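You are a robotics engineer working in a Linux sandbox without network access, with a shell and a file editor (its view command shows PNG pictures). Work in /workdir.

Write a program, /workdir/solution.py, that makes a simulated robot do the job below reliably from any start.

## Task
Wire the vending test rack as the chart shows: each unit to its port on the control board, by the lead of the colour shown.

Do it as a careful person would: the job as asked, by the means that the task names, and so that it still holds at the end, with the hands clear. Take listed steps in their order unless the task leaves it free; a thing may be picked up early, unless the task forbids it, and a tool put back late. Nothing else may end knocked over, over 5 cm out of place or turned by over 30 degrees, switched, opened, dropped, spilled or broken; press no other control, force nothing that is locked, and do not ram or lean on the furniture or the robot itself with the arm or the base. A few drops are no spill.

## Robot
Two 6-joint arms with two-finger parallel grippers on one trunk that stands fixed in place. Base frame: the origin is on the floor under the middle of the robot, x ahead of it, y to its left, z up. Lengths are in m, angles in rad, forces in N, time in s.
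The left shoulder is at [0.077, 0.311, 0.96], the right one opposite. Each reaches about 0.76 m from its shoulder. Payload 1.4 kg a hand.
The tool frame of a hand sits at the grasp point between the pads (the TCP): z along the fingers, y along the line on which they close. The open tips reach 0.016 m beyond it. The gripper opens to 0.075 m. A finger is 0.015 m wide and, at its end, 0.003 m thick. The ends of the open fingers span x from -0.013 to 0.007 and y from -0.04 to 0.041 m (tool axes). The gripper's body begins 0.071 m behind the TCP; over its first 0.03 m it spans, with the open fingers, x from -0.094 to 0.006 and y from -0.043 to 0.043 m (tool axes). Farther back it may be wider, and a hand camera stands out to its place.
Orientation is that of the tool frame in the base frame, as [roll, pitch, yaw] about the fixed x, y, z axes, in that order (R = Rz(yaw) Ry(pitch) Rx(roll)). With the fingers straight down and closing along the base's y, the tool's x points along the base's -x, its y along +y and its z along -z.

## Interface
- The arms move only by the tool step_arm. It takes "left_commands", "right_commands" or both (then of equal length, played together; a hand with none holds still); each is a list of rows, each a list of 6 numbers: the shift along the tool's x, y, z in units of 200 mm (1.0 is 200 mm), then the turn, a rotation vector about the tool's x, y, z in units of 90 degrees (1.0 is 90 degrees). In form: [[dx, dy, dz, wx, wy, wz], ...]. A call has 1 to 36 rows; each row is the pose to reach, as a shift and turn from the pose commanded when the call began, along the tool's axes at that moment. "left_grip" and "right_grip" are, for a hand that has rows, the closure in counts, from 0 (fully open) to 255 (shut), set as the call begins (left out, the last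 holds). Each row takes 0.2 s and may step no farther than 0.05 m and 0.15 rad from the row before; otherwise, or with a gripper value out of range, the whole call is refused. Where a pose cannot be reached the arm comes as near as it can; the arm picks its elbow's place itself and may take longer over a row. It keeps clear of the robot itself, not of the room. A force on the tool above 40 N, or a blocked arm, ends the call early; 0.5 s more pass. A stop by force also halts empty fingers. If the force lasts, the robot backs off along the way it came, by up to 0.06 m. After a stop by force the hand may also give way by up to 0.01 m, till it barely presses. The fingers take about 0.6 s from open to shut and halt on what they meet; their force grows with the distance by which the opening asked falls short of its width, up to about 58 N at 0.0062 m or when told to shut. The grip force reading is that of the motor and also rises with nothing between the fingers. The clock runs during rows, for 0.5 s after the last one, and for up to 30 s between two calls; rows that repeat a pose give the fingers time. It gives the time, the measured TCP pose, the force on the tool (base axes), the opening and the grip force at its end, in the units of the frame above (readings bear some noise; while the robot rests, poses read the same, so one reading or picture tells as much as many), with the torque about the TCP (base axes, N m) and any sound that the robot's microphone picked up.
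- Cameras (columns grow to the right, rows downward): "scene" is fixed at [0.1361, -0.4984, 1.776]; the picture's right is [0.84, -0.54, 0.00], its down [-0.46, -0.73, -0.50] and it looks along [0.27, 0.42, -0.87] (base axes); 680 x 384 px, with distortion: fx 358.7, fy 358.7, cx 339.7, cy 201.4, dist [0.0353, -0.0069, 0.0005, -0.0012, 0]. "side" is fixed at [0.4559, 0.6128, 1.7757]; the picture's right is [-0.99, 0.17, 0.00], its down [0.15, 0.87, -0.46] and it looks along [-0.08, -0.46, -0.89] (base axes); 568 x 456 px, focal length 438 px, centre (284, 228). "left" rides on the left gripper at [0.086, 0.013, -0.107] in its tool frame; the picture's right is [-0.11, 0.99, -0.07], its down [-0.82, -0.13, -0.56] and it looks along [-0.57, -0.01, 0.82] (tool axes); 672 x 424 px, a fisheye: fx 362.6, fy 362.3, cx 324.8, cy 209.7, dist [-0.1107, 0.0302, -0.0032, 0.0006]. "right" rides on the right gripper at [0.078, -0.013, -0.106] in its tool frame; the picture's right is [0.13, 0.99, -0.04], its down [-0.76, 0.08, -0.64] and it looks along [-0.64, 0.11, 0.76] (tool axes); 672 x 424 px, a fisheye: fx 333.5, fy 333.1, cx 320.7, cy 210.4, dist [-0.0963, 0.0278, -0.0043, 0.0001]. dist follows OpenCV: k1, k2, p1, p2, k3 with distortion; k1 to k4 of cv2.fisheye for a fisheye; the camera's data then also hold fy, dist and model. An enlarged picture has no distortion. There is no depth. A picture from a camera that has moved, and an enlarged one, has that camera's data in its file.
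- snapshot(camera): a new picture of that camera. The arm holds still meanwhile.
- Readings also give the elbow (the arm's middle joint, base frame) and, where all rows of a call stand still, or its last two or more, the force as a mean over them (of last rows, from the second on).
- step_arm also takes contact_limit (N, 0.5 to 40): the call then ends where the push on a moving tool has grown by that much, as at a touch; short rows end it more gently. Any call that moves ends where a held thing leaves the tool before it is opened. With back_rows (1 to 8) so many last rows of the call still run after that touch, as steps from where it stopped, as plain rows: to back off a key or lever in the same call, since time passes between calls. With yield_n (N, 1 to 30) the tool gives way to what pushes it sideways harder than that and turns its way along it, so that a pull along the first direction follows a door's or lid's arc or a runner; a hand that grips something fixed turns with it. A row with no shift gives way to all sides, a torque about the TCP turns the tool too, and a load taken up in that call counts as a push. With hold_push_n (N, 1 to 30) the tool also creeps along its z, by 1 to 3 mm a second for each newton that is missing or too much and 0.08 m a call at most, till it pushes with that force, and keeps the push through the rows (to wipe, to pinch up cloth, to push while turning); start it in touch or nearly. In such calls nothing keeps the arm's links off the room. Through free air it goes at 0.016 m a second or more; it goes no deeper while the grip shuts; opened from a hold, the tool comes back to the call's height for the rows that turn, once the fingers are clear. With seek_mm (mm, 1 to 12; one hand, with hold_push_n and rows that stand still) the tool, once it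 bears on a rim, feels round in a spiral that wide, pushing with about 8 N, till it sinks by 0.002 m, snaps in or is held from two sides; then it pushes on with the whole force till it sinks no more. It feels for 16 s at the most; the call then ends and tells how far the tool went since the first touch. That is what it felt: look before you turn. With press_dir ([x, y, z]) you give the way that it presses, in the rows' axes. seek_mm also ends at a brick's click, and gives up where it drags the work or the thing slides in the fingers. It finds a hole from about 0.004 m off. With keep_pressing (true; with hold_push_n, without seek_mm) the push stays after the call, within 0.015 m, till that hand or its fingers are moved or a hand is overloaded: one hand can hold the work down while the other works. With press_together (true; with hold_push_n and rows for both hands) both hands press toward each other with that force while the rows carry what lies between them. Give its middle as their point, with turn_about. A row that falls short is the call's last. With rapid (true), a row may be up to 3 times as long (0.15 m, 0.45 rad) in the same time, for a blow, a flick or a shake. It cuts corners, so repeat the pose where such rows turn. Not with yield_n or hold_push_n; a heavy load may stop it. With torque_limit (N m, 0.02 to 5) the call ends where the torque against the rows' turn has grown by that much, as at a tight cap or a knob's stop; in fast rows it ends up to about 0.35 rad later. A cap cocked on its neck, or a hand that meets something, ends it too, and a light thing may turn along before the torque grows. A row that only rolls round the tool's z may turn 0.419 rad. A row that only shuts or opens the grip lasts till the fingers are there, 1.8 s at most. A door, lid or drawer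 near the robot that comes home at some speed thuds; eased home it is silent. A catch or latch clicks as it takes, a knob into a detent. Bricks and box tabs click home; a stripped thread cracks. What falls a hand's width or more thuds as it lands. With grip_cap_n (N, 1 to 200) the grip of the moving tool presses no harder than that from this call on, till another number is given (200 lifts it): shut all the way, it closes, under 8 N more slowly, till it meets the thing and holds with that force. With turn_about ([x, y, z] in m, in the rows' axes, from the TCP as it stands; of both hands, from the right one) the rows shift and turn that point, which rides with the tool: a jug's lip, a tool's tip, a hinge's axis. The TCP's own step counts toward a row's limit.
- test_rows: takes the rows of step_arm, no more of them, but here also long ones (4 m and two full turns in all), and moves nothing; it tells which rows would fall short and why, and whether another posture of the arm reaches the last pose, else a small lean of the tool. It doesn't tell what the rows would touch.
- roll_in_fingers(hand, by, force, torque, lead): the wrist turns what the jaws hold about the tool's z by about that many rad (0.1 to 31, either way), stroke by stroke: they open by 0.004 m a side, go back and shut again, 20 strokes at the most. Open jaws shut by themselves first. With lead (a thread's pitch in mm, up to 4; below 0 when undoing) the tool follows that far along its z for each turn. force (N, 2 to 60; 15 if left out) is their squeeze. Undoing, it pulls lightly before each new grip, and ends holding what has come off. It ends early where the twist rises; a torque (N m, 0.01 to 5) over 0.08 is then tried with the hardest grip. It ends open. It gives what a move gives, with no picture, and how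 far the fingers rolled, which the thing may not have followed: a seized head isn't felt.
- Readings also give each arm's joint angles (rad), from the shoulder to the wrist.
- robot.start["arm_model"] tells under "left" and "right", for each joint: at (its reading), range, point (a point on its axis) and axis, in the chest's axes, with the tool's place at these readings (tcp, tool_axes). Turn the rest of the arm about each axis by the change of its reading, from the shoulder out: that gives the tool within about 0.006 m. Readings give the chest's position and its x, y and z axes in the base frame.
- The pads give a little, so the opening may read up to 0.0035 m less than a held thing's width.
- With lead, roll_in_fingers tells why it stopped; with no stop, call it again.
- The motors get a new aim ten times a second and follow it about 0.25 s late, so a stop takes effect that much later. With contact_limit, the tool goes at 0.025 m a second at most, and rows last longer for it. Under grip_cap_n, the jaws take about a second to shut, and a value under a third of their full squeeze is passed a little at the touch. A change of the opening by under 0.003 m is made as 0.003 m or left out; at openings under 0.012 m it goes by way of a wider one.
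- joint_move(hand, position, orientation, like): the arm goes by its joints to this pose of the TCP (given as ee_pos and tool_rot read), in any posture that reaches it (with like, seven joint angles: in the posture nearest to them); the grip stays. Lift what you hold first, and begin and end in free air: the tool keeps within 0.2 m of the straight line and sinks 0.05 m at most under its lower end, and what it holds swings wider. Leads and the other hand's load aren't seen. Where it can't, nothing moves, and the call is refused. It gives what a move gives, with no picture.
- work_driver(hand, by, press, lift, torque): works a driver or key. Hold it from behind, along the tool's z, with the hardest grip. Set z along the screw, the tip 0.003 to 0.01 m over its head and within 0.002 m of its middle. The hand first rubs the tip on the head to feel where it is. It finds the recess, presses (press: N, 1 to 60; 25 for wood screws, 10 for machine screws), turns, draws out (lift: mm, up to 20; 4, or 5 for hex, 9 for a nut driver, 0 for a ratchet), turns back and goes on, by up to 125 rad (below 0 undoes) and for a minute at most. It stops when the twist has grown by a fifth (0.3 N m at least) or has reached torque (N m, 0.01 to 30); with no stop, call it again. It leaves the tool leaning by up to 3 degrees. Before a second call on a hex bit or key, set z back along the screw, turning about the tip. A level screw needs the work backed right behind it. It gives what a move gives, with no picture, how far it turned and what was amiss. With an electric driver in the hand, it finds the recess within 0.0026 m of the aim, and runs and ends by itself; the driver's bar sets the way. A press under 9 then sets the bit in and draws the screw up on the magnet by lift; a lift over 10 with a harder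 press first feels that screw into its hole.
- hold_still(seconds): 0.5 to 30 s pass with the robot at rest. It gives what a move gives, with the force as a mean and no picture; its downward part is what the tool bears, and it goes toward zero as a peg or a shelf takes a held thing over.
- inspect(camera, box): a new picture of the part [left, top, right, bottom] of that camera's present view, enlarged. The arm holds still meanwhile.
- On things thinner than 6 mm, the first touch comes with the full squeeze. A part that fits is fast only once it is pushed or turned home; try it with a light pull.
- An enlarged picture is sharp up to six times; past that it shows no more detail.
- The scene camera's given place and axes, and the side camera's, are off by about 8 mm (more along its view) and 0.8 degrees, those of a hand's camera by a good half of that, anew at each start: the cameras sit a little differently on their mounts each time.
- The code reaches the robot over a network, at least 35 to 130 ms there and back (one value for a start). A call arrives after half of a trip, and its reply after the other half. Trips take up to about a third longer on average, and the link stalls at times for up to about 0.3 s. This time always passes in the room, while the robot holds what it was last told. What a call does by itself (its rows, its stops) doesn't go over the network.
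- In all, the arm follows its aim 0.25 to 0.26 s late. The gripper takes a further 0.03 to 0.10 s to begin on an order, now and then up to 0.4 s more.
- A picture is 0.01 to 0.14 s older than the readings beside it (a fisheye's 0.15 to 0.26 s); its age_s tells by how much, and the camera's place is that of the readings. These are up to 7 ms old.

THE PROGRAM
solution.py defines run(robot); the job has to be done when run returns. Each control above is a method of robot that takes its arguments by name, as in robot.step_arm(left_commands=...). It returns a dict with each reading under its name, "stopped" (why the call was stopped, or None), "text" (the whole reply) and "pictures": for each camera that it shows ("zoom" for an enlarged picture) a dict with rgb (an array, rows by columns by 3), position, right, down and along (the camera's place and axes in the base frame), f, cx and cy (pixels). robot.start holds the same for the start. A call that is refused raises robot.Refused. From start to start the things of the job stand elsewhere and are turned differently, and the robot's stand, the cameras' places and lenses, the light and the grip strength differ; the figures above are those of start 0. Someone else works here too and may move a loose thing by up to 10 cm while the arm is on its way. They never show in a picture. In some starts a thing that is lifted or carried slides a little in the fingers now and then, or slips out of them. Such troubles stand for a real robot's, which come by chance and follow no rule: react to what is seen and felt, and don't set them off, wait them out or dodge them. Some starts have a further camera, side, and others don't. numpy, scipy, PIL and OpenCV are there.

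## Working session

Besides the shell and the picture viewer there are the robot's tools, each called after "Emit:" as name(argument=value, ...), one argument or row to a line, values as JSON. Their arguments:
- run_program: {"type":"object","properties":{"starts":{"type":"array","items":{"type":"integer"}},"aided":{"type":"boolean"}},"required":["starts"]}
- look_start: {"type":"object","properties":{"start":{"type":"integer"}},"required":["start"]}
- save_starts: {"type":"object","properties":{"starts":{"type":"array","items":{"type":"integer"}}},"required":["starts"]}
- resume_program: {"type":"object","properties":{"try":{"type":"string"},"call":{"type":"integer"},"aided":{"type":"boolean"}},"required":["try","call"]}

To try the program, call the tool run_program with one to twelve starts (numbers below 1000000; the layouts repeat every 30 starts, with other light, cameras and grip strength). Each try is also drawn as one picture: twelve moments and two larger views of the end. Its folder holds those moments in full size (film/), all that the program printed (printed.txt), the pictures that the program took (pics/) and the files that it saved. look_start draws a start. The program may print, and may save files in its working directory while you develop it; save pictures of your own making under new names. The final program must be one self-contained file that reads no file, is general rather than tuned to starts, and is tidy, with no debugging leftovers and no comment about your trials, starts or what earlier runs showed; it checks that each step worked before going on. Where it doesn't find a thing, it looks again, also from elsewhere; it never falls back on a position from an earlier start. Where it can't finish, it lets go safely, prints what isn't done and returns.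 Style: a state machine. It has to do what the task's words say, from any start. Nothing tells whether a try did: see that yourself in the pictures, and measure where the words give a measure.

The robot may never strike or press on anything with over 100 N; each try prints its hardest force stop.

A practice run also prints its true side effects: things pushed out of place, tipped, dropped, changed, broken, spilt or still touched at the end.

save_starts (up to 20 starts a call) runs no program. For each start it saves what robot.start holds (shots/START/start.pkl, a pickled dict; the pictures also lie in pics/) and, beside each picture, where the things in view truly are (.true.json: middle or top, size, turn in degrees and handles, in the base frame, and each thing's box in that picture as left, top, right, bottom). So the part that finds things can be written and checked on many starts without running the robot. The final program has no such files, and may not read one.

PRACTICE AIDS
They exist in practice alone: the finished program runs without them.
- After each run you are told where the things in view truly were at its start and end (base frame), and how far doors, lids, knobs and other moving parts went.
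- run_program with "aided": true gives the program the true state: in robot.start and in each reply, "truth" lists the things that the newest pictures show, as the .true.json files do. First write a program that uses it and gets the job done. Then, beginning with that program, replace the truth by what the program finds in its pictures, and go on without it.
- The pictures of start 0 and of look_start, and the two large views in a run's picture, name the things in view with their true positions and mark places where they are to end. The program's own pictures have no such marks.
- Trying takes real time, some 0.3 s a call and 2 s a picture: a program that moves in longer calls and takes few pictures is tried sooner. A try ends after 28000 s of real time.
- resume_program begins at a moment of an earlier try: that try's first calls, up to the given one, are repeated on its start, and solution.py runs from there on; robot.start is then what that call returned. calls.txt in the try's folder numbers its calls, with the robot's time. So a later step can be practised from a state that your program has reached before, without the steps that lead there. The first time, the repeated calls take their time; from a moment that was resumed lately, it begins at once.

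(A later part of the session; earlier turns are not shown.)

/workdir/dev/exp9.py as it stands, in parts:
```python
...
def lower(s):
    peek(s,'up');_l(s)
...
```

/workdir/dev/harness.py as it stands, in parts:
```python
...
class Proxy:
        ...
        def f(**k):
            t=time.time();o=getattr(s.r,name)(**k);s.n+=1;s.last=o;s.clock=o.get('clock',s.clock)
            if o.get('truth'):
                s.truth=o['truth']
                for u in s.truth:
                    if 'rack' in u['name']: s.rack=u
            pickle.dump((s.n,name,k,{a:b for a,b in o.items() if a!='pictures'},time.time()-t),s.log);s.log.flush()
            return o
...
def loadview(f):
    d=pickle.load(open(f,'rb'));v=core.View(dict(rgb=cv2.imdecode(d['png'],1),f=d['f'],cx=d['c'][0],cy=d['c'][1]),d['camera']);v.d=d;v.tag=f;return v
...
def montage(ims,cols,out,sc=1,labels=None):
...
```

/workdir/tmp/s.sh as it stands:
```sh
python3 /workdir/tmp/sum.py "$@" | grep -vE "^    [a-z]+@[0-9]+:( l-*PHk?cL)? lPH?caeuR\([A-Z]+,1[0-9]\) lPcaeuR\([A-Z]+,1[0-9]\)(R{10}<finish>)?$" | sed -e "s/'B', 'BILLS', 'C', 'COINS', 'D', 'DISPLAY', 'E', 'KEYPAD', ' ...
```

Emit:
run_program(
  starts=[112,382,52,38,362,350,1,29],
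  aided=true,
)

```text
start 112: the program ran to its end; ended at 772 s after 651 calls; force stops 0; side effects: none; picture: runs/075_start112/film.png
truly, at the start (base frame, m): yellow lead middle [0.624, 0.243, 0.742]; yellow plug middle [0.683, 0.241, 0.747], turned -68.0 degrees; yellow plug middle [0.71, 0.176, 0.747], turned -68.0 degrees; blue lead middle [0.358, 0.069, 0.743]; blue plug middle [0.445, 0.088, 0.747], turned -101.0 degrees; blue plug middle [0.432, 0.02, 0.747], turned -101.0 degrees; green lead middle [0.337, -0.135, 0.743]; green plug middle [0.422, -0.109, 0.747], turned -96.0 degrees; green plug middle [0.414, -0.179, 0.747], turned -96.0 degrees; white lead middle [0.523, -0.426, 0.742]; white plug middle [0.624, -0.367, 0.747], turned -93.0 degrees; white plug middle [0.62, -0.437, 0.747], turned -93.0 degrees; red lead middle [0.588, -0.512, 0.742]; red plug middle [0.708, -0.526, 0.747], turned -114.0 degrees; red plug middle [0.68, -0.59, 0.747], turned -114.0 degrees
truly, at the end (base frame, m): yellow lead middle [0.411, 0.12, 0.766]; yellow plug middle [0.494, 0.2, 0.784], turned -91.0 degrees; yellow plug middle [0.484, 0.0, 0.784], turned -93.0 degrees; blue lead middle [0.41, 0.08, 0.767]; blue plug middle [0.49, 0.111, 0.784], turned -93.0 degrees; blue plug middle [0.486, 0.041, 0.784], turned -93.0 degrees; green lead middle [0.396, -0.152, 0.773]; green plug middle [0.478, -0.123, 0.784], turned -93.0 degrees; green plug middle [0.475, -0.193, 0.784], turned -93.0 degrees; white lead middle [0.392, -0.165, 0.762]; white plug middle [0.481, -0.042, 0.784], turned -92.0 degrees; white plug middle [0.469, -0.274, 0.784], turned -94.0 degrees; red lead middle [0.379, -0.209, 0.763]; red plug middle [0.478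, -0.083, 0.784], turned -92.0 degrees; red plug middle [0.465, -0.346, 0.785], turned -93.0 degrees

start 382: the program ran to its end; ended at 604 s after 547 calls; force stops 0; side effects: none; picture: runs/075_start382/film.png
truly, at the start (base frame, m): yellow lead middle [0.624, 0.243, 0.739]; yellow plug middle [0.683, 0.241, 0.743], turned -68.0 degrees; yellow plug middle [0.71, 0.176, 0.743], turned -68.0 degrees; blue lead middle [0.358, 0.069, 0.739]; blue plug middle [0.445, 0.088, 0.743], turned -101.0 degrees; blue plug middle [0.432, 0.02, 0.743], turned -101.0 degrees; green lead middle [0.337, -0.135, 0.739]; green plug middle [0.422, -0.109, 0.743], turned -96.0 degrees; green plug middle [0.414, -0.179, 0.743], turned -96.0 degrees; white lead middle [0.523, -0.426, 0.739]; white plug middle [0.624, -0.367, 0.743], turned -93.0 degrees; white plug middle [0.62, -0.437, 0.743], turned -93.0 degrees; red lead middle [0.588, -0.512, 0.739]; red plug middle [0.708, -0.526, 0.743], turned -114.0 degrees; red plug middle [0.68, -0.59, 0.743], turned -114.0 degrees
truly, at the end (base frame, m): yellow lead middle [0.41, 0.12, 0.763]; yellow plug middle [0.494, 0.2, 0.781], turned -90.0 degrees; yellow plug middle [0.484, 0.0, 0.781], turned -93.0 degrees; blue lead middle [0.409, 0.08, 0.764]; blue plug middle [0.49, 0.111, 0.781], turned -93.0 degrees; blue plug middle [0.486, 0.041, 0.781], turned -93.0 degrees; green lead middle [0.396, -0.154, 0.771]; green plug middle [0.478, -0.123, 0.781], turned -93.0 degrees; green plug middle [0.475, -0.193, 0.781], turned -93.0 degrees; white lead middle [0.392, -0.165, 0.759]; white plug middle [0.481, -0.042, 0.781], turned -92.0 degrees; white plug middle [0.468, -0.274, 0.781], turned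 -94.0 degrees; red lead middle [0.379, -0.209, 0.76]; red plug middle [0.479, -0.082, 0.781], turned -92.0 degrees; red plug middle [0.465, -0.346, 0.782], turned -93.0 degrees

start 52: the program ran to its end; ended at 672 s after 580 calls; force stops 0; side effects: none; picture: runs/075_start52/film.png
truly, at the start (base frame, m): yellow lead middle [0.624, 0.243, 0.743]; yellow plug middle [0.683, 0.241, 0.747], turned -68.0 degrees; yellow plug middle [0.71, 0.176, 0.747], turned -68.0 degrees; blue lead middle [0.358, 0.069, 0.743]; blue plug middle [0.445, 0.088, 0.747], turned -101.0 degrees; blue plug middle [0.432, 0.02, 0.747], turned -101.0 degrees; green lead middle [0.337, -0.135, 0.743]; green plug middle [0.422, -0.109, 0.747], turned -96.0 degrees; green plug middle [0.414, -0.179, 0.747], turned -96.0 degrees; white lead middle [0.523, -0.426, 0.743]; white plug middle [0.624, -0.367, 0.747], turned -93.0 degrees; white plug middle [0.62, -0.437, 0.747], turned -93.0 degrees; red lead middle [0.588, -0.512, 0.742]; red plug middle [0.708, -0.526, 0.747], turned -114.0 degrees; red plug middle [0.68, -0.59, 0.747], turned -114.0 degrees
truly, at the end (base frame, m): yellow lead middle [0.41, 0.12, 0.766]; yellow plug middle [0.493, 0.2, 0.785], turned -90.0 degrees; yellow plug middle [0.484, 0.0, 0.785], turned -93.0 degrees; blue lead middle [0.41, 0.08, 0.768]; blue plug middle [0.49, 0.111, 0.784], turned -93.0 degrees; blue plug middle [0.486, 0.041, 0.784], turned -93.0 degrees; green lead middle [0.396, -0.154, 0.774]; green plug middle [0.478, -0.123, 0.785], turned -93.0 degrees; green plug middle [0.475, -0.193, 0.785], turned -93.0 degrees; white lead middle [0.392, -0.165, 0.763]; white plug middle [0.481, -0.042, 0.784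], turned -92.0 degrees; white plug middle [0.469, -0.274, 0.785], turned -94.0 degrees; red lead middle [0.379, -0.21, 0.764]; red plug middle [0.478, -0.083, 0.785], turned -92.0 degrees; red plug middle [0.465, -0.346, 0.785], turned -93.0 degrees

start 38: the program ran to its end; ended at 1662 s after 1424 calls; force stops 0; side effects: none; picture: runs/075_start38/film.png
truly, at the start (base frame, m): yellow lead middle [0.696, 0.332, 0.736]; yellow plug middle [0.804, 0.328, 0.74], turned -111.0 degrees; yellow plug middle [0.779, 0.263, 0.74], turned -111.0 degrees; blue lead middle [0.425, 0.111, 0.736]; blue plug middle [0.507, 0.145, 0.74], turned -91.0 degrees; blue plug middle [0.506, 0.075, 0.74], turned -91.0 degrees; green lead middle [0.427, -0.12, 0.736]; green plug middle [0.509, -0.086, 0.74], turned -91.0 degrees; green plug middle [0.508, -0.156, 0.74], turned -91.0 degrees; white lead middle [0.683, -0.268, 0.736]; white plug middle [0.789, -0.227, 0.74], turned -87.0 degrees; white plug middle [0.793, -0.297, 0.74], turned -87.0 degrees; red lead middle [0.645, -0.521, 0.733]; red plug middle [0.748, -0.458, 0.74], turned -75.0 degrees; red plug middle [0.766, -0.526, 0.74], turned -75.0 degrees
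truly, at the end (base frame, m): yellow lead middle [0.427, 0.174, 0.741]; yellow plug middle [0.471, 0.323, 0.744], turned 101.0 degrees; yellow plug middle [0.466, -0.003, 0.741], turned -166.0 degrees; blue lead middle [0.464, 0.163, 0.768]; blue plug middle [0.546, 0.196, 0.778], turned -91.0 degrees; blue plug middle [0.544, 0.126, 0.778], turned -91.0 degrees; green lead middle [0.46, -0.073, 0.765]; green plug middle [0.541, -0.038, 0.778], turned -92.0 degrees; green plug middle [0.54, -0.108, 0.778], turned -90.0 degrees; white lead middle [0.459, -0.059, 0.754]; white plug middle [0.541, 0.044, 0.778], turned -90.0 degrees; white plug middle [0.536, -0.189, 0.778], turned -91.0 degrees; red lead middle [0.446, -0.126, 0.755]; red plug middle [0.54, 0.003, 0.778], turned -90.0 degrees; red plug middle [0.535, -0.261, 0.778], turned -91.0 degrees

start 362: the program ran to its end; ended at 750 s after 735 calls; force stops 0; side effects: none; picture: runs/075_start362/film.png
truly, at the start (base frame, m): yellow lead middle [0.661, 0.443, 0.733]; yellow plug middle [0.769, 0.444, 0.737], turned -108.0 degrees; yellow plug middle [0.748, 0.378, 0.737], turned -108.0 degrees; blue lead middle [0.363, 0.169, 0.733]; blue plug middle [0.449, 0.193, 0.737], turned -98.0 degrees; blue plug middle [0.439, 0.124, 0.737], turned -98.0 degrees; green lead middle [0.344, -0.091, 0.733]; green plug middle [0.427, -0.059, 0.737], turned -92.0 degrees; green plug middle [0.424, -0.129, 0.737], turned -92.0 degrees; white lead middle [0.462, -0.336, 0.734]; white plug middle [0.574, -0.296, 0.737], turned -81.0 degrees; white plug middle [0.561, -0.344, 0.738], turned -73.0 degrees; red lead middle [0.504, -0.411, 0.735]; red plug middle [0.621, -0.417, 0.737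], turned -106.0 degrees; red plug middle [0.61, -0.465, 0.737], turned -106.0 degrees
truly, at the end (base frame, m): yellow lead middle [0.418, 0.231, 0.752]; yellow plug middle [0.511, 0.325, 0.775], turned -93.0 degrees; yellow plug middle [0.498, 0.125, 0.775], turned -95.0 degrees; blue lead middle [0.423, 0.206, 0.765]; blue plug middle [0.505, 0.236, 0.775], turned -94.0 degrees; blue plug middle [0.5, 0.166, 0.775], turned -94.0 degrees; green lead middle [0.406, -0.027, 0.765]; green plug middle [0.489, 0.002, 0.775], turned -94.0 degrees; green plug middle [0.484, -0.068, 0.775], turned -94.0 degrees; white lead middle [0.397, -0.025, 0.751]; white plug middle [0.493, 0.084, 0.775], turned -93.0 degrees; white plug middle [0.477, -0.148, 0.775], turned -94.0 degrees; red lead middle [0.389, -0.082, 0.753]; red plug middle [0.49, 0.043, 0.775], turned -94.0 degrees; red plug middle [0.471, -0.22, 0.775], turned -94.0 degrees

start 350: the program ran to its end; ended at 702 s after 614 calls; force stops 0; side effects: none; picture: runs/075_start350/film.png
truly, at the start (base frame, m): yellow lead middle [0.611, 0.506, 0.752]; yellow plug middle [0.675, 0.573, 0.756], turned -45.0 degrees; yellow plug middle [0.724, 0.523, 0.756], turned -45.0 degrees; blue lead middle [0.356, 0.207, 0.752]; blue plug middle [0.435, 0.247, 0.756], turned -87.0 degrees; blue plug middle [0.438, 0.177, 0.756], turned -87.0 degrees; green lead middle [0.372, 0.013, 0.752]; green plug middle [0.458, 0.036, 0.756], turned -99.0 degrees; green plug middle [0.447, -0.033, 0.756], turned -99.0 degrees; white lead middle [0.632, -0.184, 0.752]; white plug middle [0.741, -0.133, 0.756], turned -96.0 degrees; white plug middle [0.733, -0.202, 0.756], turned -96.0 degrees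; red lead middle [0.621, -0.34, 0.751]; red plug middle [0.737, -0.306, 0.756], turned -91.0 degrees; red plug middle [0.736, -0.376, 0.756], turned -91.0 degrees; vending test rack middle [0.556, 0.155, 0.811], turned -87.0 degrees
truly, at the end (base frame, m): yellow lead middle [0.401, 0.325, 0.771]; yellow plug middle [0.481, 0.418, 0.794], turned -86.0 degrees; yellow plug middle [0.491, 0.218, 0.794], turned -89.0 degrees; blue lead middle [0.407, 0.289, 0.784]; blue plug middle [0.485, 0.329, 0.794], turned -87.0 degrees; blue plug middle [0.489, 0.259, 0.794], turned -87.0 degrees; green lead middle [0.42, 0.056, 0.776]; green plug middle [0.497, 0.095, 0.794], turned -87.0 degrees; green plug middle [0.501, 0.025, 0.794], turned -87.0 degrees; white lead middle [0.411, 0.048, 0.771]; white plug middle [0.491, 0.176, 0.794], turned -86.0 degrees; white plug middle [0.503, -0.056, 0.794], turned -88.0 degrees; red lead middle [0.407, 0.001, 0.772]; red plug middle [0.493, 0.136, 0.794], turned -87.0 degrees; red plug middle [0.506, -0.128, 0.794], turned -88.0 degrees; vending test rack middle [0.556, 0.155, 0.811], turned -87.0 degrees

start 1: the program ran to its end; ended at 1543 s after 1208 calls; force stops 1, the hardest at 40 N; side effects: vr red lead a on the floor; vr red lead b on the floor; picture: runs/075_start1/film.png
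truly, at the start (base frame, m): yellow lead middle [0.605, 0.386, 0.741]; yellow plug middle [0.684, 0.422, 0.745], turned -64.0 degrees; yellow plug middle [0.714, 0.359, 0.745], turned -64.0 degrees; blue lead middle [0.413, 0.141, 0.741]; blue plug middle [0.488, 0.188, 0.745], turned -82.0 degrees; blue plug middle [0.498, 0.118, 0.745], turned -82.0 degrees; green lead middle [0.427, -0.077, 0.741]; green plug middle [0.505, -0.036, 0.745], turned -85.0 degrees; green plug middle [0.511, -0.105, 0.745], turned -85.0 degrees; white lead middle [0.681, -0.253, 0.741]; white plug middle [0.785, -0.208, 0.745], turned -85.0 degrees; white plug middle [0.791, -0.278, 0.745], turned -85.0 degrees; red lead middle [0.76, -0.512, 0.731]; red plug middle [0.835, -0.422, 0.745], turned -55.0 degrees; red plug middle [0.876, -0.479, 0.745], turned -55.0 degrees
truly, at the end (base frame, m): yellow lead middle [0.466, 0.223, 0.767]; yellow plug middle [0.546, 0.313, 0.783], turned -86.0 degrees; yellow plug middle [0.551, 0.113, 0.783], turned -90.0 degrees; blue lead middle [0.47, 0.187, 0.767]; blue plug middle [0.548, 0.223, 0.783], turned -89.0 degrees; blue plug middle [0.55, 0.154, 0.783], turned -89.0 degrees; green lead middle [0.474, -0.047, 0.773]; green plug middle [0.554, -0.011, 0.783], turned -88.0 degrees; green plug middle [0.556, -0.081, 0.783], turned -89.0 degrees; white lead middle [0.465, -0.043, 0.761]; white plug middle [0.55, 0.071, 0.783], turned -88.0 degrees; white plug middle [0.556, -0.162, 0.784], turned -89.0 degrees; red lead middle [0.41, -0.479, 0.001]; red plug middle [0.291, -0.354, 0.006], turned 32.0 degrees; red plug middle [0.579, -0.444, 0.006], turned -67.0 degrees

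start 29: the program ran to its end; ended at 675 s after 592 calls; force stops 0; side effects: none; picture: runs/075_start29/film.png
truly, at the start (base frame, m): yellow lead middle [0.606, 0.246, 0.746]; yellow plug middle [0.67, 0.333, 0.75], turned -55.0 degrees; yellow plug middle [0.71, 0.275, 0.75], turned -55.0 degrees; blue lead middle [0.357, 0.149, 0.746]; blue plug middle [0.436, 0.187, 0.75], turned -88.0 degrees; blue plug middle [0.439, 0.117, 0.75], turned -88.0 degrees; green lead middle [0.338, -0.13, 0.746]; green plug middle [0.414, -0.085, 0.75], turned -82.0 degrees; green plug middle [0.423, -0.154, 0.75], turned -82.0 degrees; white lead middle [0.589, -0.312, 0.746]; white plug middle [0.69, -0.245, 0.75], turned -98.0 degrees; white plug middle [0.68, -0.315, 0.75], turned -99.0 degrees; red lead middle [0.611, -0.511, 0.745]; red plug middle [0.695, -0.424, 0.75], turned -60.0 degrees; red plug middle [0.729, -0.484, 0.75], turned -60.0 degrees; vending test rack middle [0.534, 0.02, 0.806], turned -89.0 degrees
truly, at the end (base frame, m): yellow lead middle [0.386, 0.179, 0.763]; yellow plug middle [0.469, 0.286, 0.788], turned -89.0 degrees; yellow plug middle [0.472, 0.086, 0.788], turned -90.0 degrees; blue lead middle [0.39, 0.16, 0.777]; blue plug middle [0.47, 0.197, 0.788], turned -89.0 degrees; blue plug middle [0.471, 0.127, 0.788], turned -89.0 degrees; green lead middle [0.393, -0.073, 0.778]; green plug middle [0.473, -0.037, 0.788], turned -90.0 degrees; green plug middle [0.474, -0.107, 0.788], turned -89.0 degrees; white lead middle [0.389, -0.086, 0.766]; white plug middle [0.471, 0.044, 0.787], turned -89.0 degrees; white plug middle [0.474, -0.188, 0.788], turned -90.0 degrees; red lead middle [0.381, -0.128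, 0.765]; red plug middle [0.471, 0.003, 0.788], turned -89.0 degrees; red plug middle [0.474, -0.26, 0.788], turned -89.0 degrees
```

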